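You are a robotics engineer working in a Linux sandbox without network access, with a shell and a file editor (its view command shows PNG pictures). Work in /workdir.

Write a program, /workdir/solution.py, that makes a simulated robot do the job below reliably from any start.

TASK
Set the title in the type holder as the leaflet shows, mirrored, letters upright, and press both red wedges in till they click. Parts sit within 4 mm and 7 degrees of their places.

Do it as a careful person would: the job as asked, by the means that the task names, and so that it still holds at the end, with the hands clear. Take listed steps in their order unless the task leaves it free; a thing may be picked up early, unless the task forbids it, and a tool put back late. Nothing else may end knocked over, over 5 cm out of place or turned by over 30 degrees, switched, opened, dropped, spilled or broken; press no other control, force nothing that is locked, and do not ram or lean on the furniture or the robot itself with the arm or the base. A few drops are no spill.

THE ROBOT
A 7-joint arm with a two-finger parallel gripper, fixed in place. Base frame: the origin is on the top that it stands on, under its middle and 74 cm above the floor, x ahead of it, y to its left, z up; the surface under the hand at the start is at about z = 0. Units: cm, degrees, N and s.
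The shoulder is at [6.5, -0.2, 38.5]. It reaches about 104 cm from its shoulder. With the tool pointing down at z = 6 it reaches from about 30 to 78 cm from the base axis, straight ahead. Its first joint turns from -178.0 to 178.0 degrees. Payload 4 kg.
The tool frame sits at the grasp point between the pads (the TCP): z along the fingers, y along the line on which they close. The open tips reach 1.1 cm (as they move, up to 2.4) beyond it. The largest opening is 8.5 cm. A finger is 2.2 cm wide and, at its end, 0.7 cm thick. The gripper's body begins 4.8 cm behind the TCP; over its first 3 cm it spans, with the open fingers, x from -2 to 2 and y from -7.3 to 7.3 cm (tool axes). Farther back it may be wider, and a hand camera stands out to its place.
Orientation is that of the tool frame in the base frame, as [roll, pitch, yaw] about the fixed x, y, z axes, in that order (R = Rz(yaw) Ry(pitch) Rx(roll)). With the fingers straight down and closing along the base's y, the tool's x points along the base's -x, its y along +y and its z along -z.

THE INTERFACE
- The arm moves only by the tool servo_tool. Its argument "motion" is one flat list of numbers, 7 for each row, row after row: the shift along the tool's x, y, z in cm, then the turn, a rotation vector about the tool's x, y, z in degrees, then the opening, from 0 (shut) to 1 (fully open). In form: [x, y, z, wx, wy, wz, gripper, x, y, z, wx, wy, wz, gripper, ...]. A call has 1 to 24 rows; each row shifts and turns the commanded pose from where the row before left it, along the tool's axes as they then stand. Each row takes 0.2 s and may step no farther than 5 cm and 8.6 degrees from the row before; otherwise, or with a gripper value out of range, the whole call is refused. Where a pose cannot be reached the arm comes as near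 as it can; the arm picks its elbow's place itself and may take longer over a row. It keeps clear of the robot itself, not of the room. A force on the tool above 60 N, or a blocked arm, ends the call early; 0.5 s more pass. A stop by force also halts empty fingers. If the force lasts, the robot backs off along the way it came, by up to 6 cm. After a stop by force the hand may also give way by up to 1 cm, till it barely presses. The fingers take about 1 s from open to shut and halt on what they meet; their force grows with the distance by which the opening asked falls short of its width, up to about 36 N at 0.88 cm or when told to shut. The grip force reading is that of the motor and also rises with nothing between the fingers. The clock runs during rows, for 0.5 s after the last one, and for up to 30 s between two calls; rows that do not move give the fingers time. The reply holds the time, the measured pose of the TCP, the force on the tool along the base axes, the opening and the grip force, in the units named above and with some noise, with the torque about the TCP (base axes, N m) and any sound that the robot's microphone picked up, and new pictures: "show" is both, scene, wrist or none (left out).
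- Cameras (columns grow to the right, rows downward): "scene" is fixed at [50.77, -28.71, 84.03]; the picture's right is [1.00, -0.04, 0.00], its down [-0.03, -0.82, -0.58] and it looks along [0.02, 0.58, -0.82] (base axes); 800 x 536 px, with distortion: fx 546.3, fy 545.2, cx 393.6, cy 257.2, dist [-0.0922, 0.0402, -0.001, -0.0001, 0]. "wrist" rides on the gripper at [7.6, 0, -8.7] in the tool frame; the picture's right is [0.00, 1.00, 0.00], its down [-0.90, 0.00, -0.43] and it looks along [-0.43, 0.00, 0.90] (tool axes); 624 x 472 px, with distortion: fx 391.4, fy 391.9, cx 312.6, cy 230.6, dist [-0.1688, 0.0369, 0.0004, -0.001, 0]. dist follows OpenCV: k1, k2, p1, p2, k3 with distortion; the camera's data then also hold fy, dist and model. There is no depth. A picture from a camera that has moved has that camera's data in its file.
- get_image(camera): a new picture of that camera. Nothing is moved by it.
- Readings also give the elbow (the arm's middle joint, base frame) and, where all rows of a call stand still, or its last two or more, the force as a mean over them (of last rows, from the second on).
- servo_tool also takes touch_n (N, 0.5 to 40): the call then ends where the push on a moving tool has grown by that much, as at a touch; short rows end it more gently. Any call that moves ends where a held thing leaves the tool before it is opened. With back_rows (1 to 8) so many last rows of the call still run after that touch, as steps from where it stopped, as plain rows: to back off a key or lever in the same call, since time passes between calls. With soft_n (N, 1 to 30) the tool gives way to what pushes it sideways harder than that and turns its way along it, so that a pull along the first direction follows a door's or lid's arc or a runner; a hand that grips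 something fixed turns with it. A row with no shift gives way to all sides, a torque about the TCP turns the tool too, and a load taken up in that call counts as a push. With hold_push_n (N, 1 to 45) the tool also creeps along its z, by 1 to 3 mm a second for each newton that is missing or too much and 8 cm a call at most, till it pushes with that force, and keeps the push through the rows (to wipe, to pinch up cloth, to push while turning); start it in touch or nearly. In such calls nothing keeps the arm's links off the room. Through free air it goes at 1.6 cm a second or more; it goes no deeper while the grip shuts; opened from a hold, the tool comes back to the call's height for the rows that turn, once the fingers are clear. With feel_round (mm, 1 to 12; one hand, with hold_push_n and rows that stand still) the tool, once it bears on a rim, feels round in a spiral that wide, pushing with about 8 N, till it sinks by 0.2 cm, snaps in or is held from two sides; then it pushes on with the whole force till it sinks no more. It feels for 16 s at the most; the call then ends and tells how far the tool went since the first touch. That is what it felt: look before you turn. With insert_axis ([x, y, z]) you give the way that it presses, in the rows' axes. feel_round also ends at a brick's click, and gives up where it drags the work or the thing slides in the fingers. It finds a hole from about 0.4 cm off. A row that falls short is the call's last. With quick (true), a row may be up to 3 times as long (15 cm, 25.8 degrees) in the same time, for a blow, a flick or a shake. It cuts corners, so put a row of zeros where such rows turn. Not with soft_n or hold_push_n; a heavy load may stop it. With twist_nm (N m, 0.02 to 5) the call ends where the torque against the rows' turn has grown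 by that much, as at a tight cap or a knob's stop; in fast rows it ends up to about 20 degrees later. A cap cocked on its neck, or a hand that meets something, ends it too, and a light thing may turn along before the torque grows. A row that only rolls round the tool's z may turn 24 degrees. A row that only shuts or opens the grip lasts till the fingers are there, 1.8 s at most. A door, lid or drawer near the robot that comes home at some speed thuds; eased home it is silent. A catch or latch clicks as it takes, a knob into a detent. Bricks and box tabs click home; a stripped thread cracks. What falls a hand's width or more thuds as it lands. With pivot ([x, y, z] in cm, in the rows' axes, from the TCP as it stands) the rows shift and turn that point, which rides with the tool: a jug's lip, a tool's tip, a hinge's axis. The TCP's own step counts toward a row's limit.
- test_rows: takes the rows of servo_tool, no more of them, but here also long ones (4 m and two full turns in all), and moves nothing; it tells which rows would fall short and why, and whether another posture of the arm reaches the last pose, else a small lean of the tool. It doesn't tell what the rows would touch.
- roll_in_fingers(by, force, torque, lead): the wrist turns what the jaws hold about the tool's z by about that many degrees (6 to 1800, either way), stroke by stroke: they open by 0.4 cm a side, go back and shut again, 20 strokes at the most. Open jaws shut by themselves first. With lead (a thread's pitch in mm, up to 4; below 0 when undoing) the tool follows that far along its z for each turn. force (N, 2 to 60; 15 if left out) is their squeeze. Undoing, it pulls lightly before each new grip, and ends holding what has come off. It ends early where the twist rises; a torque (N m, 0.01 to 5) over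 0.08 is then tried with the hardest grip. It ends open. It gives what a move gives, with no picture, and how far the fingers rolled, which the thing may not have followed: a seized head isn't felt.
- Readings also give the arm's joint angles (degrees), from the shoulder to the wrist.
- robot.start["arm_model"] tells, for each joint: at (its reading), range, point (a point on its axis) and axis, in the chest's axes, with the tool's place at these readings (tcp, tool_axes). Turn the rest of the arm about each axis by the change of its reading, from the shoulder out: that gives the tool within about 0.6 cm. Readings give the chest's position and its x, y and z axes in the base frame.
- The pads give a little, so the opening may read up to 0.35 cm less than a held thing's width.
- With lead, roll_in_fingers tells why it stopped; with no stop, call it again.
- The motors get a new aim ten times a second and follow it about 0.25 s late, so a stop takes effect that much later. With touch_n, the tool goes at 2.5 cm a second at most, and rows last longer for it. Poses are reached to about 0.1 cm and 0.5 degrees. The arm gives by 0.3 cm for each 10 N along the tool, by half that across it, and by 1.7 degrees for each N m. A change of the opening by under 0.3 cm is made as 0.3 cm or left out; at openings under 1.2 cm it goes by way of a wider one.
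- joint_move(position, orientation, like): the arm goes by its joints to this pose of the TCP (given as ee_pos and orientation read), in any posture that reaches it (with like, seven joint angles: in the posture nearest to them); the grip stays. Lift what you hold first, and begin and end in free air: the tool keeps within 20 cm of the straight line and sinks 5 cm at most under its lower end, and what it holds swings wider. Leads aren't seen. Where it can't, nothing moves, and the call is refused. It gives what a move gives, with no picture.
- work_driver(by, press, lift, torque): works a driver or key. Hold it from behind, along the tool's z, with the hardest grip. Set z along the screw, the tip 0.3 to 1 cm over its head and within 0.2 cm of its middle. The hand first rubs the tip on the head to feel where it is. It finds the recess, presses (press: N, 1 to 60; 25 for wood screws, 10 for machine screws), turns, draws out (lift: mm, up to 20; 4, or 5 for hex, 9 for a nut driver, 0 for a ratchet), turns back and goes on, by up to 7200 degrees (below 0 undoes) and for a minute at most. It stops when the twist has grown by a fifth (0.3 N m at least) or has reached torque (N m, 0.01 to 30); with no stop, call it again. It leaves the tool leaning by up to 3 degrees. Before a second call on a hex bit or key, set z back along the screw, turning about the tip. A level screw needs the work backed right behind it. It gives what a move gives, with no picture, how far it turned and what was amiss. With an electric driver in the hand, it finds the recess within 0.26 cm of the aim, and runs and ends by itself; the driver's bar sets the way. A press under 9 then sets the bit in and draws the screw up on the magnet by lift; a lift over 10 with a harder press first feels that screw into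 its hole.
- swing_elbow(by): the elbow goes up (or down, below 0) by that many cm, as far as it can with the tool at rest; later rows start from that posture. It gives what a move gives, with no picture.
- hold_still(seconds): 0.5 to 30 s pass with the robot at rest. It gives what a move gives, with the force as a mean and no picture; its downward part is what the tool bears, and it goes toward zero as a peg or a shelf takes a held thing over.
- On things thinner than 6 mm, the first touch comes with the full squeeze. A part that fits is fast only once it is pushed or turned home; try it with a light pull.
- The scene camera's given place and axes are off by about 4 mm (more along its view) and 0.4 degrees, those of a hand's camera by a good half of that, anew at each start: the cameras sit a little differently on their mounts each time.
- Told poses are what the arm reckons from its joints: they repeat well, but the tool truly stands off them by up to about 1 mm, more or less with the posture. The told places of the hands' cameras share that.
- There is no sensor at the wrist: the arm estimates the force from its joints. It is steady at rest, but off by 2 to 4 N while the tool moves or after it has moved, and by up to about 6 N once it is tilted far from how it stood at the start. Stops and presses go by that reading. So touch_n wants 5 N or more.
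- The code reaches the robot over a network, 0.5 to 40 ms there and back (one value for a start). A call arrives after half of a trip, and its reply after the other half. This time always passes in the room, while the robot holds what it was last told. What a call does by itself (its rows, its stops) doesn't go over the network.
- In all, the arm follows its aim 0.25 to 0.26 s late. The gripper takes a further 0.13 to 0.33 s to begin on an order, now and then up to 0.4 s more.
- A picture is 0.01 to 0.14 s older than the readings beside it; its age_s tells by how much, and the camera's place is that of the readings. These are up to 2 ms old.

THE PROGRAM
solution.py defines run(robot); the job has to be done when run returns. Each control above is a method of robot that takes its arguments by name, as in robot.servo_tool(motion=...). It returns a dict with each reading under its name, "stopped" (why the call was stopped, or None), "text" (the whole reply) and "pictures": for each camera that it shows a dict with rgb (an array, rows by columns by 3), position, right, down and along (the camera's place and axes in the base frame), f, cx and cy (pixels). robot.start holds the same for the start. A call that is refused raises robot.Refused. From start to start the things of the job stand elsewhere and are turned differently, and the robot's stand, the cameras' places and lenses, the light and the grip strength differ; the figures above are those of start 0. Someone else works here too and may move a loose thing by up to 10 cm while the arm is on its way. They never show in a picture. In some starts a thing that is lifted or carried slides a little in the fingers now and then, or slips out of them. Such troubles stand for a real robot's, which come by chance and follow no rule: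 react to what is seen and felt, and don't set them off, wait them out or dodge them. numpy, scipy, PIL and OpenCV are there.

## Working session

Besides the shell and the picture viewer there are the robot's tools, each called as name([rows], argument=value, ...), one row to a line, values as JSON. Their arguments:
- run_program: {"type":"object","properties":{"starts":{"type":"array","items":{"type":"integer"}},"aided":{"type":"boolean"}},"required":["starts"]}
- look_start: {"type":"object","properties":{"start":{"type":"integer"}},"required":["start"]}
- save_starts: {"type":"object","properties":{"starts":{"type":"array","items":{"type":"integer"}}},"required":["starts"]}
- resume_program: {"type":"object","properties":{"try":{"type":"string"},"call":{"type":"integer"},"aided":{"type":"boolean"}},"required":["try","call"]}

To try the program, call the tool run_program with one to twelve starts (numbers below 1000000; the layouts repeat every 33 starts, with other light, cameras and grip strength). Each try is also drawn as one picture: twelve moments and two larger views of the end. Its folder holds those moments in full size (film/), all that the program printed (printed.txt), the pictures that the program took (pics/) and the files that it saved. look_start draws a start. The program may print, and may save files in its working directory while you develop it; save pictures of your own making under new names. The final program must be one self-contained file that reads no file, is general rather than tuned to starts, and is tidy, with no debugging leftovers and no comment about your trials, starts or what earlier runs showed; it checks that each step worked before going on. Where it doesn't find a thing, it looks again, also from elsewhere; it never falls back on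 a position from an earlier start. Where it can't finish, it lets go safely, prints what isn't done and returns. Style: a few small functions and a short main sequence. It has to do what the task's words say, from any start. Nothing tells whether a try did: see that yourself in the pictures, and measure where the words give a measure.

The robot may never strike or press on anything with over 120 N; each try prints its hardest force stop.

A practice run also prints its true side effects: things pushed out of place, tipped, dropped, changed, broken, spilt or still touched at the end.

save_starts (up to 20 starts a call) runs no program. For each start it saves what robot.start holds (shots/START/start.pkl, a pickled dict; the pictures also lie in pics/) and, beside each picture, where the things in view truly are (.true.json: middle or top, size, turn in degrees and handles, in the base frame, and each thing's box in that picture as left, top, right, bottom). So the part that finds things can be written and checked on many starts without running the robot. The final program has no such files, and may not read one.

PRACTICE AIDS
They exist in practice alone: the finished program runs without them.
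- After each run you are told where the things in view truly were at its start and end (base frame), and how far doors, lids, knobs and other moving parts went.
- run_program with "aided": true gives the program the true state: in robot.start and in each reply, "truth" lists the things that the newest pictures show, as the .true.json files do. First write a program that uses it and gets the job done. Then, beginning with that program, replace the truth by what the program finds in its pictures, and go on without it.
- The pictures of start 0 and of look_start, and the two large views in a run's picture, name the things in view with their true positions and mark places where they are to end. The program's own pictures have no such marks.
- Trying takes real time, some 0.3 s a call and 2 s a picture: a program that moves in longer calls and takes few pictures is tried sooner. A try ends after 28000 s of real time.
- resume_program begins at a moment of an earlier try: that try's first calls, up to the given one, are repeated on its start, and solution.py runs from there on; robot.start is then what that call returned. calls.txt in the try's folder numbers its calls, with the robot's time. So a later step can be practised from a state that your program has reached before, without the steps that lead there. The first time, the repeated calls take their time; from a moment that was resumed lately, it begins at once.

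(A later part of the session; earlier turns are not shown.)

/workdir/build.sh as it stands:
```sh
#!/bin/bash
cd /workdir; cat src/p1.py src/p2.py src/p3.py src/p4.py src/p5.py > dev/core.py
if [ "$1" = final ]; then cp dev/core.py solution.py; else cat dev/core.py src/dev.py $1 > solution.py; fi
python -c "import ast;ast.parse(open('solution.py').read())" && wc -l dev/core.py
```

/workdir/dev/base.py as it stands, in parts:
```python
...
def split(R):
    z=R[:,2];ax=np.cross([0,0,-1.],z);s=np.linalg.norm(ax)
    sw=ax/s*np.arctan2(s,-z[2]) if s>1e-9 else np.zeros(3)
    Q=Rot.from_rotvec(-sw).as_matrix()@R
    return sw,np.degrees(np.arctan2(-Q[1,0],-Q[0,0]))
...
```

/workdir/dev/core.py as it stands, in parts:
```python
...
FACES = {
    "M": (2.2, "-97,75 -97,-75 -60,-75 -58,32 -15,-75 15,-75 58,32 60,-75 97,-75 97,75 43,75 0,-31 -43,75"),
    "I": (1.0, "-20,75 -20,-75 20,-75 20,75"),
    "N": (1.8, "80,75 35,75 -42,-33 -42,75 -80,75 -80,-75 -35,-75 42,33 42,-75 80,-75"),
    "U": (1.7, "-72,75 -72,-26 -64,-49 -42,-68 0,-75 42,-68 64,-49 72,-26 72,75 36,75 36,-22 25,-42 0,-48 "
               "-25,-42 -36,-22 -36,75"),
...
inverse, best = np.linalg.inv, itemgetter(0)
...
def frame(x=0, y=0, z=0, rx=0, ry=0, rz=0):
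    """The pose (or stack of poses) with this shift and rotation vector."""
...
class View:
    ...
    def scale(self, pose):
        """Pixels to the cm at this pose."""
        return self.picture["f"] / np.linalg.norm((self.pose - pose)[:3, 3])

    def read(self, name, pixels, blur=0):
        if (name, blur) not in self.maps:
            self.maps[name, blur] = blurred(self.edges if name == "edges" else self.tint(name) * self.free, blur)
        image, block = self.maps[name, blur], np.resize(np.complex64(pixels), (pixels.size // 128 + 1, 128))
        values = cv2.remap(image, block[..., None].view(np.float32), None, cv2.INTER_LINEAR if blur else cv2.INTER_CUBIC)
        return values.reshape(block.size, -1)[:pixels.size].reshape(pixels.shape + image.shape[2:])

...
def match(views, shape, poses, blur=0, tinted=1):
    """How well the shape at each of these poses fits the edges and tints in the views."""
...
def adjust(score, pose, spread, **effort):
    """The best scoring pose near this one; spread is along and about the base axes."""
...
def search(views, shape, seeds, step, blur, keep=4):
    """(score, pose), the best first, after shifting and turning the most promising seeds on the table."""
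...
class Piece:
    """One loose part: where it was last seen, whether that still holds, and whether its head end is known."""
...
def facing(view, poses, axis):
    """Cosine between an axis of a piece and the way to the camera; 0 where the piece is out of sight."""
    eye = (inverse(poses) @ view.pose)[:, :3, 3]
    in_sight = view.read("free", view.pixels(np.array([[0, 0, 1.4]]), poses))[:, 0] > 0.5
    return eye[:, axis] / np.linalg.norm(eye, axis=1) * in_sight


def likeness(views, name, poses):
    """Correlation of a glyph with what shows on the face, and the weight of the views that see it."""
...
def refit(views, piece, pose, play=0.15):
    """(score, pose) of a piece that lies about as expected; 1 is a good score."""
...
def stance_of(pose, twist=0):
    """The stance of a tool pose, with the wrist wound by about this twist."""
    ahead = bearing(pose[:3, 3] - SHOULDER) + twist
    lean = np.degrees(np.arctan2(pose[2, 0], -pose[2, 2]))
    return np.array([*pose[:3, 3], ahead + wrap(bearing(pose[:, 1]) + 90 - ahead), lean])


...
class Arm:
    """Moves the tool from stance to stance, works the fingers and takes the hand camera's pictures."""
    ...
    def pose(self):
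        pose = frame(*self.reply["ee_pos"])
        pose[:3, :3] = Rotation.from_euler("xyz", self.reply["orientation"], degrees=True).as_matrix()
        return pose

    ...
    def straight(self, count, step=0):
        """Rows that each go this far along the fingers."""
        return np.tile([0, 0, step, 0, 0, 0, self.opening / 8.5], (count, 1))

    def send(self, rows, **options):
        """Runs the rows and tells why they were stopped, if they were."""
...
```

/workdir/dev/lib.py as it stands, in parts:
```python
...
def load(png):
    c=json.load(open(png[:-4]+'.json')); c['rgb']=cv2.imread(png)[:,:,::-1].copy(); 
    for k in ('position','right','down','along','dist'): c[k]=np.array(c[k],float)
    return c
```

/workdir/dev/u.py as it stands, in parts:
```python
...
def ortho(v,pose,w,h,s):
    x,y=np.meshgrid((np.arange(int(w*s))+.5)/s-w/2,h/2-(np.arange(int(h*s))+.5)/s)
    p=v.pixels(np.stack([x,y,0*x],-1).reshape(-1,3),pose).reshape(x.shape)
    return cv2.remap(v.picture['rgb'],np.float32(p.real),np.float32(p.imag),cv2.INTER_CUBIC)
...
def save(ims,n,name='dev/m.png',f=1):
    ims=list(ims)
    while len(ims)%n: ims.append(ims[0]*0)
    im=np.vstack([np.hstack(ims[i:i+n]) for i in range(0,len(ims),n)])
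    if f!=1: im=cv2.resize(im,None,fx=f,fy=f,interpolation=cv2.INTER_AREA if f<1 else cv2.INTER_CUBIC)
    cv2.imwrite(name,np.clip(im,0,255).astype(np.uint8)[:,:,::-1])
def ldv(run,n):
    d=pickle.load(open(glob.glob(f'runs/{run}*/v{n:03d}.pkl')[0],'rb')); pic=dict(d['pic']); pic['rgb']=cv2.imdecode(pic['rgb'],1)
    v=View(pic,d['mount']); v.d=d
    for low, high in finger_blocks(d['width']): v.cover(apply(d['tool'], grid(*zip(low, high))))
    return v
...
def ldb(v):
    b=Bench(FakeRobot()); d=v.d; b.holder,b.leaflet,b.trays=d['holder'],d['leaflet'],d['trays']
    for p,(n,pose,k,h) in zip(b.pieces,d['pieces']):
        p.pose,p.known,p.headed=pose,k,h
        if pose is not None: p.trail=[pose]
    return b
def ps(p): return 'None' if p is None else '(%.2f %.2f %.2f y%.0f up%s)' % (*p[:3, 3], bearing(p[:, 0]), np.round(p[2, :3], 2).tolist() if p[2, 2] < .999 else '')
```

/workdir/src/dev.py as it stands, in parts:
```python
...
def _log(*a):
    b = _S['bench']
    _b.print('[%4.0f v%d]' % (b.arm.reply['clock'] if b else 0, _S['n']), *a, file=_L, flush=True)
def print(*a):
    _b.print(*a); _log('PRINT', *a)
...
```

run_program(starts=[1,0,2], aided=true)

```text
start 1: the program ran to its end; ended at 872 s after 526 calls; force stops 0; side effects: none; picture: runs/013_start1/film.png
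truly, at the start (base frame, cm): type holder middle [52.2, 11.2, 1.2], turned -59.0 degrees; letter m type middle [34.3, 5.7, 1.9], turned 48.0 degrees; letter i type middle [38.8, 1.4, 1.9], turned 51.0 degrees; letter n type middle [39.6, -6.7, 1.9], turned 48.0 degrees; letter u type middle [35.1, -2.4, 1.9], turned 49.0 degrees; letter t type middle [27.1, -1.8, 1.9], turned 51.0 degrees; letter e type middle [36.0, -10.4, 1.9], turned 42.0 degrees; letter s type middle [30.7, 1.9, 1.9], turned 42.0 degrees; spacer block middle [60.6, 32.8, 1.8], turned 49.0 degrees; figure two type middle [64.3, 36.5, 1.9], turned 51.0 degrees; figure zero type middle [65.9, 20.4, 1.9], turned 49.0 degrees; figure two type middle [65.1, 28.5, 1.9], turned 48.0 degrees; figure six type middle [57.0, 29.1, 1.9], turned 40.0 degrees; spacer block middle [68.7, 32.2, 1.8], turned 40.0 degrees; locking wedge middle [77.0, 35.4, 0.7], turned 80.0 degrees; locking wedge middle [73.2, 27.9, 2.2], turned 46.0 degrees
truly, at the end (base frame, cm): type holder middle [52.2, 11.2, 1.2], turned -59.0 degrees; letter m type middle [57.2, 8.0, 2.8], turned -59.0 degrees; letter i type middle [56.4, 9.4, 2.8], turned -59.0 degrees; letter n type middle [55.6, 10.6, 2.8], turned -60.0 degrees; letter u type middle [54.8, 12.2, 2.8], turned -60.0 degrees; letter t type middle [53.9, 13.6, 2.8], turned -60.0 degrees; letter e type middle [53.2, 14.9, 2.8], turned -60.0 degrees; letter s type middle [52.4, 16.2, 2.8], turned -60.0 degrees; spacer block middle [52.7, 5.8, 2.7], turned -59.0 degrees; figure two type middle [50.3, 9.9, 2.8], turned -59.0 degrees; figure zero type middle [51.0, 8.7, 2.8], turned -59.0 degrees; figure two type middle [51.7, 7.6, 2.8], turned -59.0 degrees; figure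 six type middle [49.6, 11.1, 2.8], turned -59.0 degrees; spacer block middle [48.5, 13.0, 2.7], turned -59.0 degrees; locking wedge middle [47.3, 15.0, 3.1], turned 121.0 degrees; locking wedge middle [51.6, 17.5, 3.1], turned -60.0 degrees
wedge: it did not click

start 0: the program ran to its end; ended at 942 s after 556 calls; force stops 0; side effects: none; picture: runs/013_start0/film.png
truly, at the start (base frame, cm): type holder middle [51.2, 21.7, 1.2], turned 29.0 degrees; letter m type middle [35.6, 12.9, 1.9], turned 55.0 degrees; letter i type middle [40.6, 9.2, 1.9], turned 58.0 degrees; letter n type middle [42.4, 1.3, 1.9], turned 55.0 degrees; letter u type middle [37.5, 5.1, 1.9], turned 56.0 degrees; letter t type middle [29.4, 4.6, 1.9], turned 58.0 degrees; letter e type middle [39.3, -2.8, 1.9], turned 49.0 degrees; letter s type middle [32.5, 8.8, 1.9], turned 49.0 degrees; spacer block middle [58.3, 43.2, 1.8], turned 56.0 degrees; figure two type middle [61.4, 47.3, 1.9], turned 58.0 degrees; figure zero type middle [65.1, 31.6, 1.9], turned 56.0 degrees; figure two type middle [63.3, 39.5, 1.9], turned 55.0 degrees; figure six type middle [55.2, 39.0, 1.9], turned 47.0 degrees; spacer block middle [66.4, 43.6, 1.8], turned 47.0 degrees; locking wedge middle [68.2, 35.7, 2.2], turned 53.0 degrees; locking wedge middle [79.0, 46.3, 0.7], turned -16.0 degrees
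truly, at the end (base frame, cm): type holder middle [51.2, 21.7, 1.2], turned 29.0 degrees; letter m type middle [54.6, 26.7, 2.8], turned 29.0 degrees; letter i type middle [53.1, 25.9, 2.8], turned 29.0 degrees; letter n type middle [51.9, 25.2, 2.8], turned 29.0 degrees; letter u type middle [50.4, 24.3, 2.8], turned 29.0 degrees; letter t type middle [48.9, 23.6, 2.8], turned 29.0 degrees; letter e type middle [47.6, 22.8, 2.8], turned 30.0 degrees; letter s type middle [46.3, 22.1, 2.8], turned 30.0 degrees; spacer block middle [58.3, 43.2, 1.8], turned 56.0 degrees; figure two type middle [61.4, 47.3, 1.9], turned 58.0 degrees; figure zero type middle [65.1, 31.6, 1.9], turned 56.0 degrees; figure two type middle [63.3, 39.5, 1.9], turned 55.0 degrees; figure six type middle [55.2, 39.0, 1.9], turned 47.0 degrees; spacer block middle [66.4, 43.6, 1.8], turned 47.0 degrees; locking wedge middle [44.9, 21.3, 3.1], turned -150.0 degrees; locking wedge middle [79.0, 46.3, 0.7], turned -16.0 degrees
spacer: it is no longer where it was
N: the fingers did not close on it
spacer: it is no longer where it was
spacer: it is no longer where it was
spacer: it is no longer where it was
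spacer: it is no longer where it was
spacer: the fingers did not close on it
spacer: the fingers did not close on it
spacer: it is no longer where it was
spacer: it is no longer where it was
spacer: it is no longer where it was
Not done, as the spacer could not be set: spacer 2 0 2 6 spacer wedge

start 2: the program ran to its end; ended at 811 s after 494 calls; force stops 0; side effects: none; picture: runs/013_start2/film.png
truly, at the start (base frame, cm): type holder middle [51.0, -0.3, 1.2], turned 125.0 degrees; letter m type middle [35.1, -4.5, 1.9], turned 32.0 degrees; letter i type middle [38.2, -9.8, 1.9], turned 35.0 degrees; letter n type middle [36.8, -17.8, 1.9], turned 32.0 degrees; letter u type middle [33.7, -12.4, 1.9], turned 33.0 degrees; letter t type middle [26.1, -9.7, 1.9], turned 35.0 degrees; letter e type middle [32.3, -20.4, 1.9], turned 26.0 degrees; letter s type middle [30.6, -7.1, 1.9], turned 26.0 degrees; spacer block middle [67.9, 14.4, 1.8], turned 33.0 degrees; figure two type middle [72.4, 17.0, 1.9], turned 35.0 degrees; figure zero type middle [69.6, 1.1, 1.9], turned 33.0 degrees; figure two type middle [71.0, 9.1, 1.9], turned 32.0 degrees; figure six type middle [63.4, 11.8, 1.9], turned 24.0 degrees; spacer block middle [75.5, 11.7, 1.8], turned 24.0 degrees; locking wedge middle [87.6, 7.0, 0.7], turned 147.0 degrees; locking wedge middle [78.6, 6.3, 2.2], turned 30.0 degrees
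truly, at the end (base frame, cm): type holder middle [51.0, -0.3, 1.2], turned 125.0 degrees; letter m type middle [45.8, 2.5, 2.8], turned 125.0 degrees; letter i type middle [46.7, 1.2, 2.8], turned 125.0 degrees; letter n type middle [47.5, 0.1, 2.8], turned 125.0 degrees; letter u type middle [48.5, -1.4, 2.8], turned 125.0 degrees; letter t type middle [49.5, -2.7, 2.8], turned 125.0 degrees; letter e type middle [50.5, -4.0, 2.8], turned 126.0 degrees; letter s type middle [51.3, -5.2, 2.8], turned 126.0 degrees; spacer block middle [50.1, 5.2, 2.7], turned 125.0 degrees; figure two type middle [52.8, 1.3, 2.8], turned 125.0 degrees; figure zero type middle [52.0, 2.4, 2.8], turned 125.0 degrees; figure two type middle [51.2, 3.5, 2.8], turned 125.0 degrees; figure six type middle [53.6, 0.1, 2.8], turned 125.0 degrees; spacer block middle [54.9, -1.7, 2.7], turned 126.0 degrees; locking wedge middle [56.2, -3.6, 3.1], turned -55.0 degrees; locking wedge middle [52.2, -6.5, 3.1], turned -53.0 degrees
U: the fingers did not close on it
wedge: it is no longer where it was
```

```bash
cd /workdir; tail -qn1 runs/013_start*/log.txt
```

```text
[ 942 v141] END real 1708s
[ 872 v93] END real 1723s
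[ 811 v85] END real 1607s
```

```bash
cd /workdir && cat > dev/lg.py <<'E'
import sys,re,glob
f=glob.glob(f'runs/{sys.argv[1]}*/log.txt')[0]; lo,hi=(int(sys.argv[2]),int(sys.argv[3])) if len(sys.argv)>2 else (0,1e9)
for l in open(f):
    m=re.match(r'\[ *(\d+) v(\d+)\] (.*)',l)
    if not m: continue
    t,v,s=int(m[1]),int(m[2]),m[3]
    if not lo<=t<=hi: continue
    w=s.split()
    if w[0]=='refit' and float(w[3])>0.93: continue
    if w[0]=='note' and 'up)' in s and w[1] not in('spacer','wedge') and t<150 and ('TRUE d[-0.' in s or 'TRUE d[ 0.' in s or 'TRUE d[0.' in s or 'TRUE' not in s): continue
    if w[0]=='pick' and 'RAISED' not in s: continue
    if w[0]=='insert' and 'known=True' in s: continue
    if w[0]=='plan_grasp' and 'w1.8+1.4' in s and not re.search(r'[3-6]0\.\]',s): continue
    if 'RAISED' in s and w[0] in('go','pick','insert','press'): continue
    print(t,'v%d'%v,re.sub(r' +',' ',s)[:170])
E
python dev/lg.py 013_start1; echo; python dev/lg.py 013_start2
```

```text
0 v0 find_holder 1.31 (52.18 10.39 1.20 y-60 up) 
0 v0 find_leaflet 1.14 (32.65 29.20 13.20 y49 up[-0.0, 0.87, 0.5]) 
11 v0 unwind 13 14s
13 v1 find_holder 1.53 (51.99 11.15 1.20 y-59 up) 
42 v7 calibrate 0.80 [ 0.05 -0.07 -0.14] (52.21 11.16 1.20 y-60 up) 
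42 v7 get_bearings red [[74.0, 28.0], [77.0, 34.0]] 69s
56 v10 survey [35.1 -3.1] r13 lost: ['M', 'I', 'S', 'wedge', 'spacer', '2', '0', '2', '6', 'spacer', 'wedge', '5'] 67s
100 v13 note wedge (73.25 27.80 2.20 y50 up) headed=False fit 1.46 TRUE d[-0.05 0.1 -0. ] y46 t0 
100 v13 note spacer (68.77 32.16 1.75 y40 up) headed=True fit 0.89 TRUE d[-0.07 0.04 0.05] y40 t0 
100 v13 note spacer (60.69 32.76 1.75 y49 up) headed=True fit 0.86 TRUE d[-0.09 0.04 0.05] y49 t0 
100 v13 note wedge (77.06 35.35 0.70 y79 up[-1.0, 0.0, 0.0]) headed=False fit 1.36 TRUE d[-0.06 0.05 0. ] y80 t90 
100 v13 survey [65.19 27.45] r13 lost: ['M', 'I', 'S', '2'] 78s
132 v16 refit confirm N 0.86 d[-0.01 0.01] 0.0 TRUE d[-0. 0.08 0. ] y48 t0 
132 v16 refit confirm U 0.88 d[-0. 0.02] 0.4 TRUE d[-0.06 0.05 -0. ] y49 t0 
132 v16 refit confirm E 0.89 d[-0.01 0.02] -0.3 TRUE d[0.04 0.12 0. ] y42 t0 
132 v16 survey [35.19 -2.42] r15 lost: ['I', 'S', '2'] 58s
189 v22 refit confirm N 0.88 d[-0.01 -0.02] 0.1 TRUE d[-0.01 0.11 0. ] y48 t0 
189 v22 refit confirm U 0.88 d[-0.02 -0.03] -0.6 TRUE d[-0.07 0.08 -0. ] y49 t0 
189 v22 refit confirm E 0.88 d[-0.01 -0.03] 0.1 TRUE d[ 0.03 0.15 -0. ] y42 t0 
189 v22 note I (38.84 1.27 1.90 y51 up) headed=True fit 0.77 TRUE d[-0.04 0.13 -0. ] y51 t0 
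189 v22 survey [35.21 -2.44] r15 lost: ['S', '2'] 31s
248 v27 go touch 1.00 above F[1.4, -1.9, -1.0] 4s
252 v27 go touch 1.07 above F[0.6, -1.7, -0.2] 3s
360 v40 note S (30.75 1.90 1.90 y43 up) headed=True fit 0.71 TRUE d[-0.05 0. -0. ] y42 t0 
360 v40 survey [35.2 -2.48] r15 lost: ['2'] 28s
416 v45 go touch 0.12 above F[0.6, -1.0, 0.3] 6s
434 v49 refit confirm wedge 0.51 d[0.02 0.08] -1.6 TRUE d[-0.06 -0.02 0.1 ] y-60 t0 
434 v49 survey [54.52 12.56] r8 lost: ['2'] 23s
444 v49 go touch 0.63 above F[1.7, -1.0, 0.4] 7s
456 v49 PRINT wedge: it did not click
468 v52 note wedge (51.59 17.43 3.10 y-61 up) headed=False fit 1.16 TRUE d[0.01 0.07 0.1 ] y-60 t0 
468 v52 survey [51.62 17.53] r8 lost: ['2'] 20s
482 v55 refit confirm S 0.88 d[ 0. -0.01] 0.1 TRUE d[-0.07 0.09 0. ] y-60 t0 
482 v55 refit confirm wedge 0.52 d[-0. 0.01] -7.0 TRUE d[-0.01 0.04 0.1 ] y-60 t0 
482 v55 survey [54.53 12.52] r8 lost: ['2'] 23s
492 v55 go touch 0.62 above F[1.6, -2.1, 1.4] 7s
496 v55 send heard snap F[-3.2, -4.2, 22.4] 
498 v55 press ok 34s
528 v58 refit confirm spacer 0.79 d[0.01 0.02] 0.3 TRUE d[-0.09 0.07 0.05] y-59 t0 
542 v61 survey [34.54 -2.43] r15 lost: ['2'] 24s
560 v64 refit confirm spacer 0.84 d[-0.03 -0.01] 0.3 TRUE d[-0.05 0.06 0.05] y40 t0 
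560 v64 refit confirm 2 0.87 d[-0.02 -0.01] 0.2 TRUE d[-0.02 0.12 -0. ] y48 t0 
560 v64 refit confirm 5 0.90 d[-0.01 -0.01] -0.1 
560 v64 note 2 (64.34 36.46 1.90 y53 up) headed=True fit 0.75 TRUE d[-0.04 0.04 0. ] y51 t0 
560 v64 survey [65.2 28.35] r15 lost: [] 32s
725 v79 refit confirm spacer 0.90 d[-0. 0.01] 0.6 TRUE d[0. 0.06 0.05] y-59 t0 
725 v79 plan_grasp wedge w3.4+1.4 held[-0.3 -0. 2.08] [ 77. 35. 3. -11. 20.] -> [ 60. -9. 3. -10. 20.] 
752 v80 put_down wedge (60.70 -9.41 0.75 y-100 up[-1.0, -0.0, -0.0]) 26s
767 v83 note wedge (60.70 -9.44 0.70 y80 up[-1.0, -0.0, -0.0]) headed=True fit 1.42 TRUE d[-0. 0.04 -0. ] y80 t90 
767 v83 survey [60.7 -9.41] r8 lost: [] 23s
767 v83 plan_grasp wedge w1.8+1.4 held[-0.3 0. 2.58] [ 60. -11. 3. -100. -30.] -> [ 61. -7. 3. -100. 60.] 
798 v84 put_down wedge (60.79 -9.46 1.85 y-100 up) 24s
812 v87 note wedge (60.79 -9.55 1.70 y-101 up) headed=True fit 1.37 TRUE d[-0.09 0.05 -0. ] y80 t0 
812 v87 survey [60.79 -9.46] r8 lost: [] 22s
840 v89 go touch 0.11 above F[0.8, -1.3, 0.2] 7s
857 v93 refit confirm spacer 0.57 d[-0.05 0.02] -0.8 TRUE d[-0.01 0.03 0.05] y-59 t0 
857 v93 refit confirm spacer 0.62 d[0.07 0.01] 0.7 TRUE d[-0.11 0.13 0.05] y-59 t0 
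857 v93 refit confirm wedge 0.68 d[0.03 0.02] -0.9 TRUE d[-0.11 0.06 0.1 ] y121 t0 
857 v93 survey [50.24 9.99] r8 lost: [] 22s
866 v93 go touch 0.61 above F[1.0, -3.0, 2.0] 8s
869 v93 send heard snap F[-2.4, -4.3, 20.4] 4s
870 v93 press ok 35s
872 v93 END real 1723s

0 v0 find_holder 1.26 (50.88 -0.14 1.20 y126 up) 
0 v0 find_leaflet 0.93 (39.93 19.38 13.20 y28 up[0.0, 0.87, 0.5]) 
11 v0 unwind 0 14s
14 v1 find_holder 1.32 (51.48 -0.04 1.20 y125 up) 
42 v7 calibrate 0.78 [ 0.19 0.31 -0.23] (51.07 -0.25 1.20 y125 up) 
42 v7 get_bearings red [[79.0, 8.0], [87.0, 7.0]] 71s
56 v10 survey [ 33.4 -12.46] r13 lost: ['wedge', 'spacer', '2', '0', '2', '6', 'spacer', 'wedge', '5'] 57s
100 v13 note wedge (78.61 6.27 2.20 y33 up) headed=False fit 1.39 TRUE d[-0.01 0.03 0. ] y30 t0 
100 v13 note spacer (75.50 11.67 1.75 y24 up) headed=True fit 1.11 TRUE d[0. 0.03 0.05] y24 t0 
100 v13 note spacer (67.90 14.45 1.75 y33 up) headed=True fit 1.07 TRUE d[-0. -0.05 0.05] y33 t0 
100 v13 note wedge (78.64 6.27 2.23 y33 up) headed=False fit 1.42 TRUE d[-0.04 0.03 -0.03] y30 t0 
100 v13 survey [71.07 9.5 ] r13 lost: [] 72s
215 v23 PRINT U: the fingers did not close on it
228 v26 note U (37.05 -8.47 1.90 y34 up) headed=True fit 0.95 TRUE d[-0.05 -0.03 0. ] y34 t0 
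228 v26 survey [ 33.76 -12.43] r8 lost: [] 19s
283 v31 holder 0.70 [ 0.08 -0.02] 0.03
294 v32 holder 0.65 [-0.08 -0.01] -0.04
394 v42 find_holder 1.06 (51.09 -0.23 1.20 y125 up) 
411 v45 holder 0.31 [0. 0.01] 0.03
427 v46 holder 0.34 [ 0.02 -0.02] -0.00
441 v49 refit confirm wedge 0.65 d[ 0.08 -0.03] -4.7 TRUE d[-0.05 -0.04 0.1 ] y-52 t0 
441 v49 survey [48.87 -1.78] r8 lost: [] 22s
449 v49 go touch 0.64 above F[0.5, 0.6, 1.2] 7s
452 v49 send heard snap F[-1.7, 2.6, 15.0] 
453 v49 press ok 28s
480 v52 refit confirm spacer 0.67 d[ 0.01 -0.04] -0.5 TRUE d[0.02 0.06 0.05] y125 t0 
584 v63 holder 0.66 [ 0.09 -0. ] -0.06
590 v63 go touch 0.16 above F[1.9, 0.8, 1.3] 8s
620 v66 go touch 0.50 above F[0.3, 0.4, 1.2] 6s
624 v66 go touch 0.49 above F[1.1, 0.2, 1.6] 6s
629 v67 refit confirm spacer 0.80 d[-0.06 0.03] 0.5 TRUE d[-0.01 -0.05 0.05] y125 t0 
634 v68 refit confirm wedge 0.06 d[ 0.33 -0.12] 5.0 TRUE d[ 8.62 0.65 -1.53] y147 t90 
634 v68 PRINT wedge: it is no longer where it was
650 v71 note wedge (87.74 6.97 0.70 y147 up[-1.0, 0.0, -0.0]) headed=True fit 1.29 TRUE d[-0.14 0.03 0. ] y147 t90 
650 v71 survey [78.64 6.27] r8 lost: [] 26s
650 v71 plan_grasp wedge None 
650 v71 plan_grasp wedge w1.8+1.4 held[0.1 0. 2.48] [ 87. 8. 3. -33. 30.] -> [ 60. -19. 3. -111. 30.] 
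680 v72 put_down wedge (59.50 -20.67 0.74 y159 up[-1.0, -0.0, 0.0]) 26s
693 v75 note wedge (59.48 -20.70 0.70 y68 up[-1.0, 0.0, -0.0]) headed=True fit 1.45 TRUE d[ 0.02 0. -0. ] y68 t90 
693 v75 survey [ 59.5 -20.67] r8 lost: [] 22s
693 v75 plan_grasp wedge w1.8+1.4 held[-0.2 0. 2.58] [ 59. -22. 3. -112. -30.] -> [ 57. -20. 3. -21. 60.] 
725 v76 put_down wedge (59.53 -20.69 1.78 y-21 up) 25s
736 v78 can_follow NO [[58.0, -23.0, 10.0, -126.0, -15.0]] from [ 62. -22. 10. -21. -15.] J[-3.2, 79.4, 64.7, 45.7, 121.4, -93.9, -157.1] 
736 v78 can_follow NO [[59.0, -22.0, 10.0, -21.0, -15.0], [59.0, -22.0, 10.0, -126.0, -15.0], [58.0, -23.0, 10.0, -126.0, -15.0]] from [ 62. -22. 10. -21. -15.] J[-3.2, 79.4, 64.
736 v78 can_follow NO [[59.0, -22.0, 10.0, -21.0, -15.0], [59.0, -22.0, 10.0, -126.0, -15.0], [58.0, -23.0, 10.0, -126.0, -15.0]] from [ 62. -22. 10. -21. -15.] J[-3.2, 79.4, 64.
736 v78 can_follow NO [[60.0, -22.0, 10.0, -21.0, -15.0], [60.0, -22.0, 10.0, -126.0, -15.0], [58.0, -23.0, 10.0, -126.0, -15.0]] from [ 62. -22. 10. -21. -15.] J[-3.2, 79.4, 64.
736 v78 can_follow NO [[59.0, -23.0, 10.0, -21.0, -15.0], [59.0, -23.0, 10.0, -126.0, -15.0], [58.0, -23.0, 10.0, -126.0, -15.0]] from [ 62. -22. 10. -21. -15.] J[-3.2, 79.4, 64.
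736 v78 can_follow NO [[61.0, -21.0, 10.0, -21.0, -15.0], [61.0, -21.0, 10.0, -126.0, -15.0], [58.0, -23.0, 10.0, -126.0, -15.0]] from [ 62. -22. 10. -21. -15.] J[-3.2, 79.4, 64.
750 v78 unwind -24 20s
754 v79 note wedge (59.49 -20.67 1.70 y-24 up) headed=True fit 1.36 TRUE d[-0.09 -0.03 0. ] y159 t0 
754 v79 survey [ 59.53 -20.69] r8 lost: [] 48s
795 v85 holder 0.49 [ 0. -0.01] 0.08
795 v85 refit confirm spacer 0.59 d[ 0.01 -0.02] -0.6 TRUE d[0. 0.01 0.05] y126 t0 
795 v85 refit confirm 2 0.92 d[ 0.16 -0.01] 0.5 TRUE d[-0.05 0.04 0. ] y125 t0 
795 v85 refit confirm 6 0.87 d[ 0.02 -0.01] -1.1 TRUE d[-0. -0.05 -0. ] y125 t0 
795 v85 refit confirm spacer 0.51 d[ 0.01 -0.01] 0.2 TRUE d[0.02 0.02 0.05] y125 t0 
795 v85 refit confirm wedge 0.71 d[-0.01 -0.01] -5.6 TRUE d[-0.07 0.05 0.1 ] y-55 t0 
795 v85 survey [52.92 1.07] r8 lost: [] 22s
804 v85 go touch 0.64 above F[1.9, 0.6, 2.0] 8s
809 v85 send heard snap F[-6.6, 1.0, 26.7] 
810 v85 press ok 40s
811 v85 END real 1607s
```

```bash
cd /workdir && python dev/lg.py 013_start0 | head -70
```

```text
0 v0 find_holder 1.24 (51.44 22.17 1.20 y29 up) 
0 v0 find_leaflet 1.05 (28.43 34.61 13.20 y55 up[0.0, 0.87, 0.5]) 
10 v0 unwind 26 12s
12 v1 find_holder 1.42 (51.03 21.80 1.20 y29 up) 
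41 v7 calibrate 0.78 [ 0.19 0.04 -0.24] (51.20 21.73 1.20 y29 up) 
41 v7 get_bearings red [[69.0, 38.0], [79.0, 47.0]] 69s
56 v10 note spacer (47.42 14.18 3.30 y30 up[0.0, -1.0, 0.0]) headed=True fit 0.68 TRUE d[10.88 29.02 -1.5 ] y56 t0 
56 v10 survey [37.68 5.44] r13 lost: ['wedge', '2', '0', '2', '6', 'spacer', 'wedge', '5'] 76s
100 v13 note wedge (68.21 35.72 2.20 y59 up) headed=True fit 1.41 TRUE d[-0.01 -0.02 -0. ] y53 t0 
100 v13 note spacer (58.28 43.18 1.75 y56 up) headed=True fit 1.39 TRUE d[0.02 0.02 0.05] y56 t0 
100 v13 note wedge (68.20 35.73 2.24 y58 up) headed=True fit 1.42 TRUE d[ 0. -0.03 -0.04] y53 t0 
100 v13 survey [63.58 40.16] r13 lost: [] 74s
100 v13 plan_grasp spacer w3.0+1.4 held[-0.7 0. 2.58] [ 46. 16. 5. 120. -30.] -> [62. 0. 3. 92. 60.] 5s
127 v14 refit confirm spacer 0.41 d[0.21 0. ] 0.0 TRUE d[10.79 28.75 -1.5 ] y56 t0 
127 v14 PRINT spacer: it is no longer where it was
191 v21 PRINT N: the fingers did not close on it
207 v24 note N (46.63 5.65 1.90 y53 up) headed=True fit 0.99 TRUE d[-0.03 0.05 -0. ] y53 t0 
207 v24 survey [42.4 1.36] r8 lost: ['spacer'] 23s
280 v32 holder 0.61 [-0.07 0. ] 0.00
290 v33 holder 0.66 [ 0.08 -0.02] 0.12
378 v41 holder 0.35 [0.01 0.01] -0.42
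388 v42 holder 0.36 [-0.01 -0.03] -0.02
403 v45 refit confirm wedge 0.77 d[-0.02 0.01] -1.5 TRUE d[0.02 0.01 0.1 ] y-150 t0 
403 v45 survey [49.92 24.05] r8 lost: ['spacer'] 26s
412 v45 go touch 0.63 above F[-0.2, 1.6, 2.7] 6s
417 v45 send heard snap F[-2.1, -2.5, 24.1] 
418 v45 press ok 33s
431 v48 note spacer (43.50 18.72 4.08 y106 up[-0.5, -0.36, 0.78]) headed=True fit 0.71 TRUE d[14.8 24.48 -2.28] y56 t0 
431 v48 survey [47.42 14.18] r8 lost: [] 22s
441 v49 refit confirm spacer 0.19 d[-0.33 -0.76] -0.6 TRUE d[13.8 24.59 -2.28] y56 t0 
441 v49 PRINT spacer: it is no longer where it was
455 v52 survey [43.5 18.72] r8 lost: ['spacer'] 22s
469 v55 survey [43.5 18.72] r14 lost: ['spacer'] 23s
482 v58 survey [47.42 14.18] r8 lost: ['spacer'] 22s
496 v61 survey [47.42 14.18] r14 lost: ['spacer'] 25s
509 v64 note spacer (47.48 14.20 3.30 y30 up[0.0, -1.0, 0.0]) headed=True fit 0.65 TRUE d[10.82 29. -1.5 ] y56 t0 
509 v64 survey [37.43 5.11] r15 lost: [] 21s
509 v64 plan_grasp spacer w3.0+1.4 held[-0.7 0. 2.58] [ 47. 16. 5. 120. -30.] -> [61. 1. 3. 47. 60.] 5s
519 v65 refit confirm spacer 0.45 d[0.19 0. ] 0.0 TRUE d[10.77 28.71 -1.5 ] y56 t0 
519 v65 PRINT spacer: it is no longer where it was
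531 v68 survey [47.48 14.2 ] r8 lost: ['spacer'] 21s
545 v71 note spacer (59.61 20.96 3.30 y29 up[0.0, -1.0, 0.0]) headed=True fit 0.60 TRUE d[-1.31 22.24 -1.5 ] y56 t0 
545 v71 survey [47.48 14.2 ] r14 lost: [] 22s
545 v71 plan_grasp spacer w3.0+1.4 held[-0.4 0. 2.18] [ 59. 22. 5. -61. 60.] -> [ 63. 3. 3. 47. -30.] 
557 v72 refit confirm spacer 0.37 d[0.04 0. ] 0.0 TRUE d[-1.12 21.8 -1.5 ] y56 t0 
557 v72 PRINT spacer: it is no longer where it was
571 v75 survey [59.61 20.96] r8 lost: ['spacer'] 23s
586 v78 note spacer (49.74 15.10 3.65 y30 up) headed=True fit 0.63 TRUE d[ 8.56 28.1 -1.85] y56 t0 
586 v78 survey [59.61 20.96] r14 lost: [] 26s
593 v79 refit confirm spacer 0.50 d[-0.14 0.11] 0.5 TRUE d[ 8.73 28.07 -1.85] y56 t0 
593 v79 PRINT spacer: it is no longer where it was
608 v82 note spacer (44.16 18.74 3.65 y119 up) headed=True fit 0.64 TRUE d[14.14 24.46 -1.85] y56 t0 
608 v82 survey [49.74 15.1 ] r8 lost: [] 26s
619 v83 refit confirm spacer 0.54 d[-0.19 -0.16] 0.0 TRUE d[13.91 24.54 -1.85] y56 t0 
627 v83 PRINT spacer: the fingers did not close on it
642 v86 survey [44.16 18.74] r8 lost: ['spacer'] 23s
656 v89 survey [44.16 18.74] r14 lost: ['spacer'] 24s
670 v92 note spacer (44.24 18.62 3.65 y119 up) headed=True fit 0.62 TRUE d[14.06 24.58 -1.85] y56 t0 
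670 v92 survey [49.74 15.1 ] r8 lost: [] 24s
682 v93 refit confirm spacer 0.52 d[-0.09 -0.16] -0.8 TRUE d[13.87 24.58 -1.85] y56 t0 
689 v93 PRINT spacer: the fingers did not close on it
704 v96 survey [44.24 18.62] r8 lost: ['spacer'] 23s
718 v99 survey [44.24 18.62] r14 lost: ['spacer'] 24s
732 v102 survey [44.16 18.74] r8 lost: ['spacer'] 24s
746 v105 survey [44.16 18.74] r14 lost: ['spacer'] 25s
760 v108 note spacer (47.48 14.22 3.30 y30 up[0.0, -1.0, 0.0]) headed=True fit 0.65 TRUE d[10.82 28.98 -1.5 ] y56 t0 
760 v108 survey [37.43 5.11] r15 lost: [] 23s
760 v108 plan_grasp spacer w3.0+1.4 held[-0.7 0. 2.58] [ 47. 16. 5. 120. -30.] -> [62. 0. 3. 92. 60.] 
772 v109 refit confirm spacer 0.42 d[0.17 0. ] 0.0 TRUE d[10.76 28.75 -1.5 ] y56 t0 
772 v109 PRINT spacer: it is no longer where it was
```

```bash
cd /workdir && python -c "
import json
d=json.load(open('shots/0/pics/000_scene.true.json')); print(d.keys(), d['things'][0], d['things'][-1])"; ls start0/pics; cat > dev/t1.py <<'E'
exec(open('dev/core.py').read()); exec(open('dev/u.py').read())
V=[ldv('013_start1',n) for n in (8,9,10)]; V2=[ldv('013_start1',n) for n in (11,12,13)]
ims=[]
for nm,p,W in (('M',frame(34.3,5.65,1.9,rz=48),V),('I',frame(38.82,1.3,1.9,rz=51),V),('S',frame(30.73,1.88,1.9,rz=42),V),('N',frame(39.63,-6.8,1.9,rz=48),V),('2',frame(64.33,36.45,1.9,rz=51),V2)):
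    sc,q=refit(W,Piece(nm),p); print(nm,'%.2f'%sc,[('%.2f'%refit([v],Piece(nm),p)[0],'%.2f'%likeness([v],nm,q[None])[0][0],'%.2f'%facing(v,q[None],2)[0],'%.0f'%v.scale(q)) for v in W])
    ims+=[ortho(v,q@frame(z=1.46),3.2,3.2,50) for v in W]
save(ims,9,'dev/m2.png'); save([v.picture['rgb'] for v in V],3,f=.75)
a=cv2.imread('dev/m.png');b=cv2.imread('dev/m2.png');cv2.imwrite('dev/m.png',np.vstack([a,b[:,:a.shape[1]]]))
E
python dev/t1.py
```

```text
dict_keys(['time_s', 'things']) {'name': 'type holder', 'centre': [51.2, 21.7, 1.2], 'size': [17.0, 12.0, 2.4], 'yaw': 29.0, 'tilt': 0, 'foot_top_z': [0.0, 2.4], 'box': [328, 247, 447, 344]} {'name': 'locking wedge', 'centre': [79.0, 46.3, 0.7], 'size': [1.4, 1.8, 3.4], 'yaw': -16.0, 'tilt': 90, 'foot_top_z': [0.0, 1.4], 'box': [510, 182, 527, 195]}
000_scene.json
000_scene.png
000_wrist.json
000_wrist.png
M 0.84 [('1.03', '0.90', '0.90', '15'), ('1.00', '0.89', '0.85', '12'), ('0.89', '0.47', '0.63', '11')]
I 0.88 [('1.04', '0.89', '0.81', '14'), ('1.05', '0.91', '0.93', '13'), ('0.96', '0.57', '0.67', '11')]
S 0.89 [('1.03', '0.88', '0.84', '14'), ('0.99', '0.87', '0.83', '12'), ('0.99', '0.66', '0.69', '12')]
N 0.93 [('0.97', '0.86', '0.68', '11'), ('1.03', '0.89', '0.95', '13'), ('0.98', '0.77', '0.77', '13')]
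2 0.88 [('0.90', '0.60', '0.63', '11'), ('1.02', '0.86', '0.96', '12'), ('1.01', '0.90', '0.79', '13')]
```

View /workdir/dev/m.png

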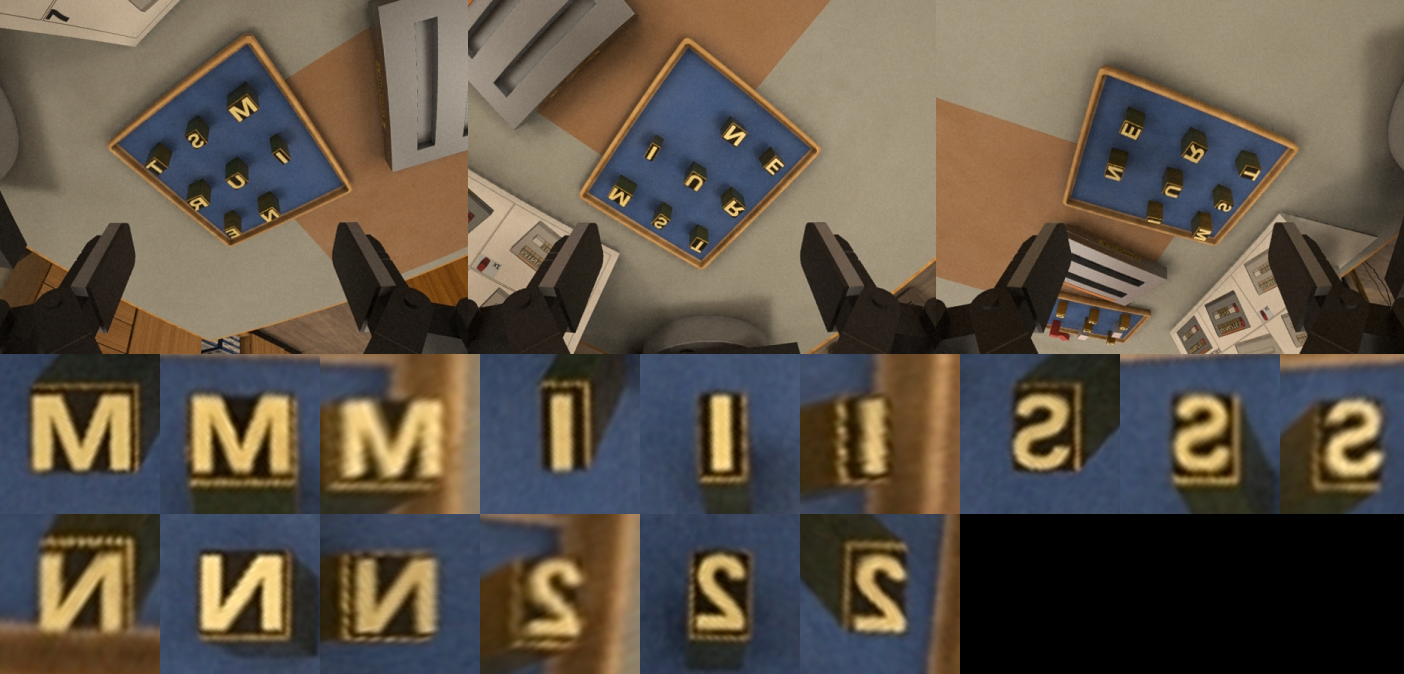

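```bash
cd /workdir && cat > dev/t1.py <<'E'
exec(open('dev/core.py').read()); exec(open('dev/u.py').read())
for run,sets in (('013_start1',((8,9,10),(11,12,13),(47,48,49),(91,92,93))),('013_start0',((8,9,10),(11,12,13),(43,44,45))),('013_start2',((8,9,10),(11,12,13),(47,48,49),(83,84,85)))):
  for ns in sets:
    V=[ldv(run,n) for n in ns]; b=ldb(ldv(run,min(ns[-1]+1,85 if run[-1]=='2' else 93))); out=[]
    for p in b.pieces:
        if p.known and p.name in FACES and min(facing(v,p.pose[None],2)[0] for v in V)>.55:
            f=lambda poses:likeness(V,p.name,poses)[0]/.9
            q=adjust(f,p.pose,np.array([.1,.1,.1,0,0,2]),rounds=10)
            out.append('%s %.2f>%.2f dz%.2f'%(p.name,refit(V,p,p.pose)[0],f(q[None])[0],q[2,3]-p.pose[2,3]))
    print(run,ns[0],' | '.join(out[:6]))
E
python dev/t1.py
```

```text
013_start1 8 N 0.93>0.98 dz-0.07 | U 0.91>0.98 dz-0.08 | T 0.96>1.01 dz-0.08 | E 0.91>0.93 dz-0.04 | R 0.94>0.98 dz-0.06
013_start1 11 2 0.93>0.95 dz-0.04 | 0 0.99>0.99 dz-0.01 | 6 0.95>0.96 dz-0.04 | 5 0.94>0.95 dz-0.02
013_start1 47 M 0.96>0.97 dz-0.02 | I 0.98>1.00 dz-0.03 | N 0.98>0.99 dz-0.03 | U 1.00>1.00 dz-0.02 | T 0.99>1.00 dz-0.02 | E 0.96>0.97 dz-0.02
013_start1 91 M 0.93>0.94 dz0.01 | I 0.99>0.99 dz-0.00 | N 0.98>0.99 dz-0.01 | U 1.01>1.01 dz-0.02 | T 1.01>1.02 dz-0.03 | E 0.96>0.99 dz-0.03
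013_start0 8 M 0.94>0.94 dz-0.00 | I 1.00>1.00 dz-0.01 | N 0.97>0.97 dz-0.01 | U 0.98>0.99 dz-0.01 | T 1.01>1.01 dz-0.01 | E 0.93>0.93 dz-0.02
013_start0 11 2 0.97>0.97 dz-0.01 | 0 0.99>0.99 dz-0.01 | 2 0.95>0.95 dz0.00 | 6 0.99>0.99 dz-0.00 | 5 0.98>0.98 dz-0.01
013_start0 43 M 0.93>0.95 dz-0.03 | I 0.95>0.99 dz-0.04 | N 0.96>0.99 dz-0.03 | U 0.98>1.00 dz-0.03 | T 0.98>1.00 dz-0.04 | E 0.96>0.97 dz-0.03
013_start2 8 M 0.92>0.93 dz0.02 | I 0.98>0.98 dz0.01 | N 0.95>0.95 dz0.01 | U 0.97>0.97 dz-0.00 | T 1.00>1.01 dz-0.01 | E 0.92>0.92 dz-0.02
013_start2 11 2 0.96>0.96 dz0.01 | 0 0.97>0.97 dz-0.01 | 2 0.93>0.93 dz0.01 | 6 0.98>0.98 dz-0.00 | 5 0.95>0.95 dz-0.01
013_start2 47 M 0.93>0.94 dz-0.02 | I 0.97>0.98 dz-0.03 | N 0.97>0.97 dz-0.01 | U 0.97>0.98 dz-0.02 | T 0.96>0.98 dz-0.03 | E 0.94>0.95 dz-0.01
013_start2 83 M 0.95>0.96 dz-0.01 | I 0.98>0.99 dz-0.02 | N 0.97>0.97 dz-0.01 | U 0.98>0.98 dz-0.02 | T 0.97>0.98 dz-0.02 | E 0.93>0.94 dz-0.02
```

View /workdir/start0/pics/000_scene.png

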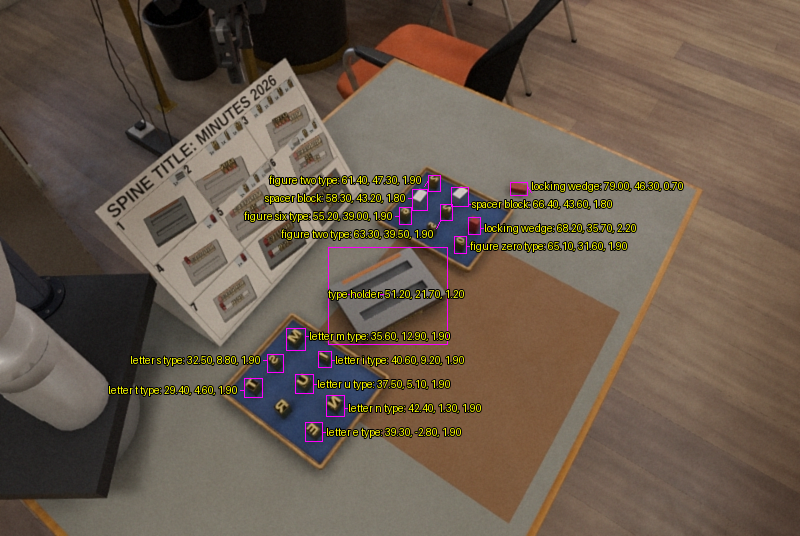

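```bash
cd /workdir && awk '$2>430 && $2<500' runs/013_start1/calls.txt | tr '\n' ';' | sed 's/ s servo_tool//g'; cat > dev/t1.py <<'E'
exec(open('dev/core.py').read()); exec(open('dev/u.py').read())
for n in (46,49,50,55,56):
    v=ldv('013_start1',n); print(n,stance_of(v.d['tool']),[(t['centre'],t['yaw'],t['tilt']) for t in v.d['truth'] if 'wedge' in t['name'] and t['centre'][2]>3],[(inverse(v.d['holder'])@p[1])[:3,3] for p in v.d['pieces'] if p[0] in('wedge','S') and p[1][2,3]>2.6])
print(ps(v.d['holder']))
E
python dev/t1.py
```

```text
242 433.0;243 433.7;244 437.5;245 438.4;246 438.5 s test_rows;247 440.2;248 443.6;249 444.3;250 445.1;251 445.8;252 446.5;253 447.2;254 448.0;255 448.7;256 449.4;257 450.1;258 450.9;259 451.6;260 452.3;261 453.0;262 453.7;263 455.1;264 456.0;265 456.2 s test_rows;266 457.5;267 458.2;268 458.3 s test_rows;269 461.8;270 462.6;271 462.7 s test_rows;272 467.2;273 467.9;274 469.9 s test_rows;275 471.2;276 471.9;277 472.0 s test_rows;278 476.1;279 476.8;280 476.9 s test_rows;281 481.3;282 482.0;283 485.5;284 486.5;285 486.5 s test_rows;286 488.5;287 491.9;288 492.6;289 493.3;290 494.1;291 494.8;292 495.5;293 496.2;294 497.6;295 498.2 s test_rows;46 [ 51.19  18.26   9.75 -59.82   9.7 ] [([51.6, 17.5, 3.2], -60.0, 0)] [array([-4.11,  2.74,  1.6 ]), array([-5.81,  2.72,  2.08])]
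49 [ 51.39  14.42  10.46 149.3  -15.3 ] [([51.6, 17.5, 3.2], -60.0, 0)] [array([-4.11,  2.74,  1.6 ]), array([-5.74,  2.69,  1.9 ])]
50 [ 50.01  19.85   9.79 125.73 -14.8 ] [([51.6, 17.5, 3.2], -60.0, 0)] [array([-4.12,  2.73,  1.6 ]), array([-5.72,  2.77,  1.9 ])]
55 [ 51.38  14.39  10.49 149.55 -15.  ] [([51.6, 17.5, 3.2], -60.0, 0)] [array([-4.13,  2.74,  1.6 ]), array([-5.72,  2.65,  1.9 ])]
56 [60.61 32.84  9.76 50.    0.  ] [([51.6, 17.5, 3.1], -60.0, 0)] [array([-4.13,  2.73,  1.6 ]), array([-5.73,  2.66,  1.9 ])]
(52.20 11.17 1.20 y-60 up)
```

```bash
cd /workdir && cat > dev/x_press.py <<'E'
def run(robot):
    arm=Arm(robot); arm.opening=0; _S['bench']=type('B',(),{'arm':arm})
    def rep(tag):
        r=arm.reply; w=[(t['centre'],t['yaw'],t['tilt']) for t in r.get('truth') or [] if 'wedge' in t['name'] and t['centre'][2]>3]
        _log(tag,r['ee_pos'],r['orientation'],r['wrist_force'],r['wrist_torque'],r.get('heard'),w)
    rep('start')
    for i in range(14):
        arm.send(arm.straight(1,.2),show='both' if i%3==0 else 'none'); rep(i)
        if arm.clicks: break
    if not arm.clicks:
        arm.send(arm.straight(10),show='both'); rep('wait')
E
./build.sh dev/x_press.py
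```

```text
1116 dev/core.py
```

resume_program(try="013_start1", call=248, aided=true)

```text
start 1: the program ran to its end; ended at 456 s after 15 calls; force stops 0; side effects: gild key1 is still touched; picture: runs/014_start1/film.png
truly, at the start (base frame, cm): type holder middle [52.2, 11.2, 1.2], turned -59.0 degrees; letter m type middle [34.3, 5.7, 1.9], turned 48.0 degrees; letter i type middle [38.8, 1.4, 1.9], turned 51.0 degrees; letter n type middle [39.6, -6.7, 1.9], turned 48.0 degrees; letter u type middle [35.1, -2.4, 1.9], turned 49.0 degrees; letter t type middle [27.1, -1.8, 1.9], turned 51.0 degrees; letter e type middle [36.0, -10.4, 1.9], turned 42.0 degrees; letter s type middle [30.7, 1.9, 1.9], turned 42.0 degrees; spacer block middle [60.6, 32.8, 1.8], turned 49.0 degrees; figure two type middle [64.3, 36.5, 1.9], turned 51.0 degrees; figure zero type middle [65.9, 20.4, 1.9], turned 49.0 degrees; figure two type middle [65.1, 28.5, 1.9], turned 48.0 degrees; figure six type middle [57.0, 29.1, 1.9], turned 40.0 degrees; spacer block middle [68.7, 32.2, 1.8], turned 40.0 degrees; locking wedge middle [77.0, 35.4, 0.7], turned 80.0 degrees; locking wedge middle [73.2, 27.9, 2.2], turned 46.0 degrees
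truly, at the end (base frame, cm): type holder middle [52.2, 11.2, 1.2], turned -59.0 degrees; letter m type middle [57.2, 8.0, 2.8], turned -59.0 degrees; letter i type middle [56.4, 9.4, 2.8], turned -60.0 degrees; letter n type middle [55.6, 10.6, 2.8], turned -60.0 degrees; letter u type middle [54.8, 12.2, 2.8], turned -60.0 degrees; letter t type middle [53.9, 13.6, 2.8], turned -60.0 degrees; letter e type middle [53.2, 14.9, 2.8], turned -60.0 degrees; letter s type middle [52.4, 16.2, 2.8], turned -60.0 degrees; spacer block middle [60.6, 32.8, 1.8], turned 49.0 degrees; figure two type middle [64.3, 36.5, 1.9], turned 51.0 degrees; figure zero type middle [65.9, 20.4, 1.9], turned 49.0 degrees; figure two type middle [65.1, 28.5, 1.9], turned 48.0 degrees; figure six type middle [57.0, 29.1, 1.9], turned 40.0 degrees; spacer block middle [68.7, 32.2, 1.8], turned 40.0 degrees; locking wedge middle [77.0, 35.4, 0.7], turned 80.0 degrees; locking wedge middle [51.7, 17.6, 3.2], turned -59.0 degrees
```

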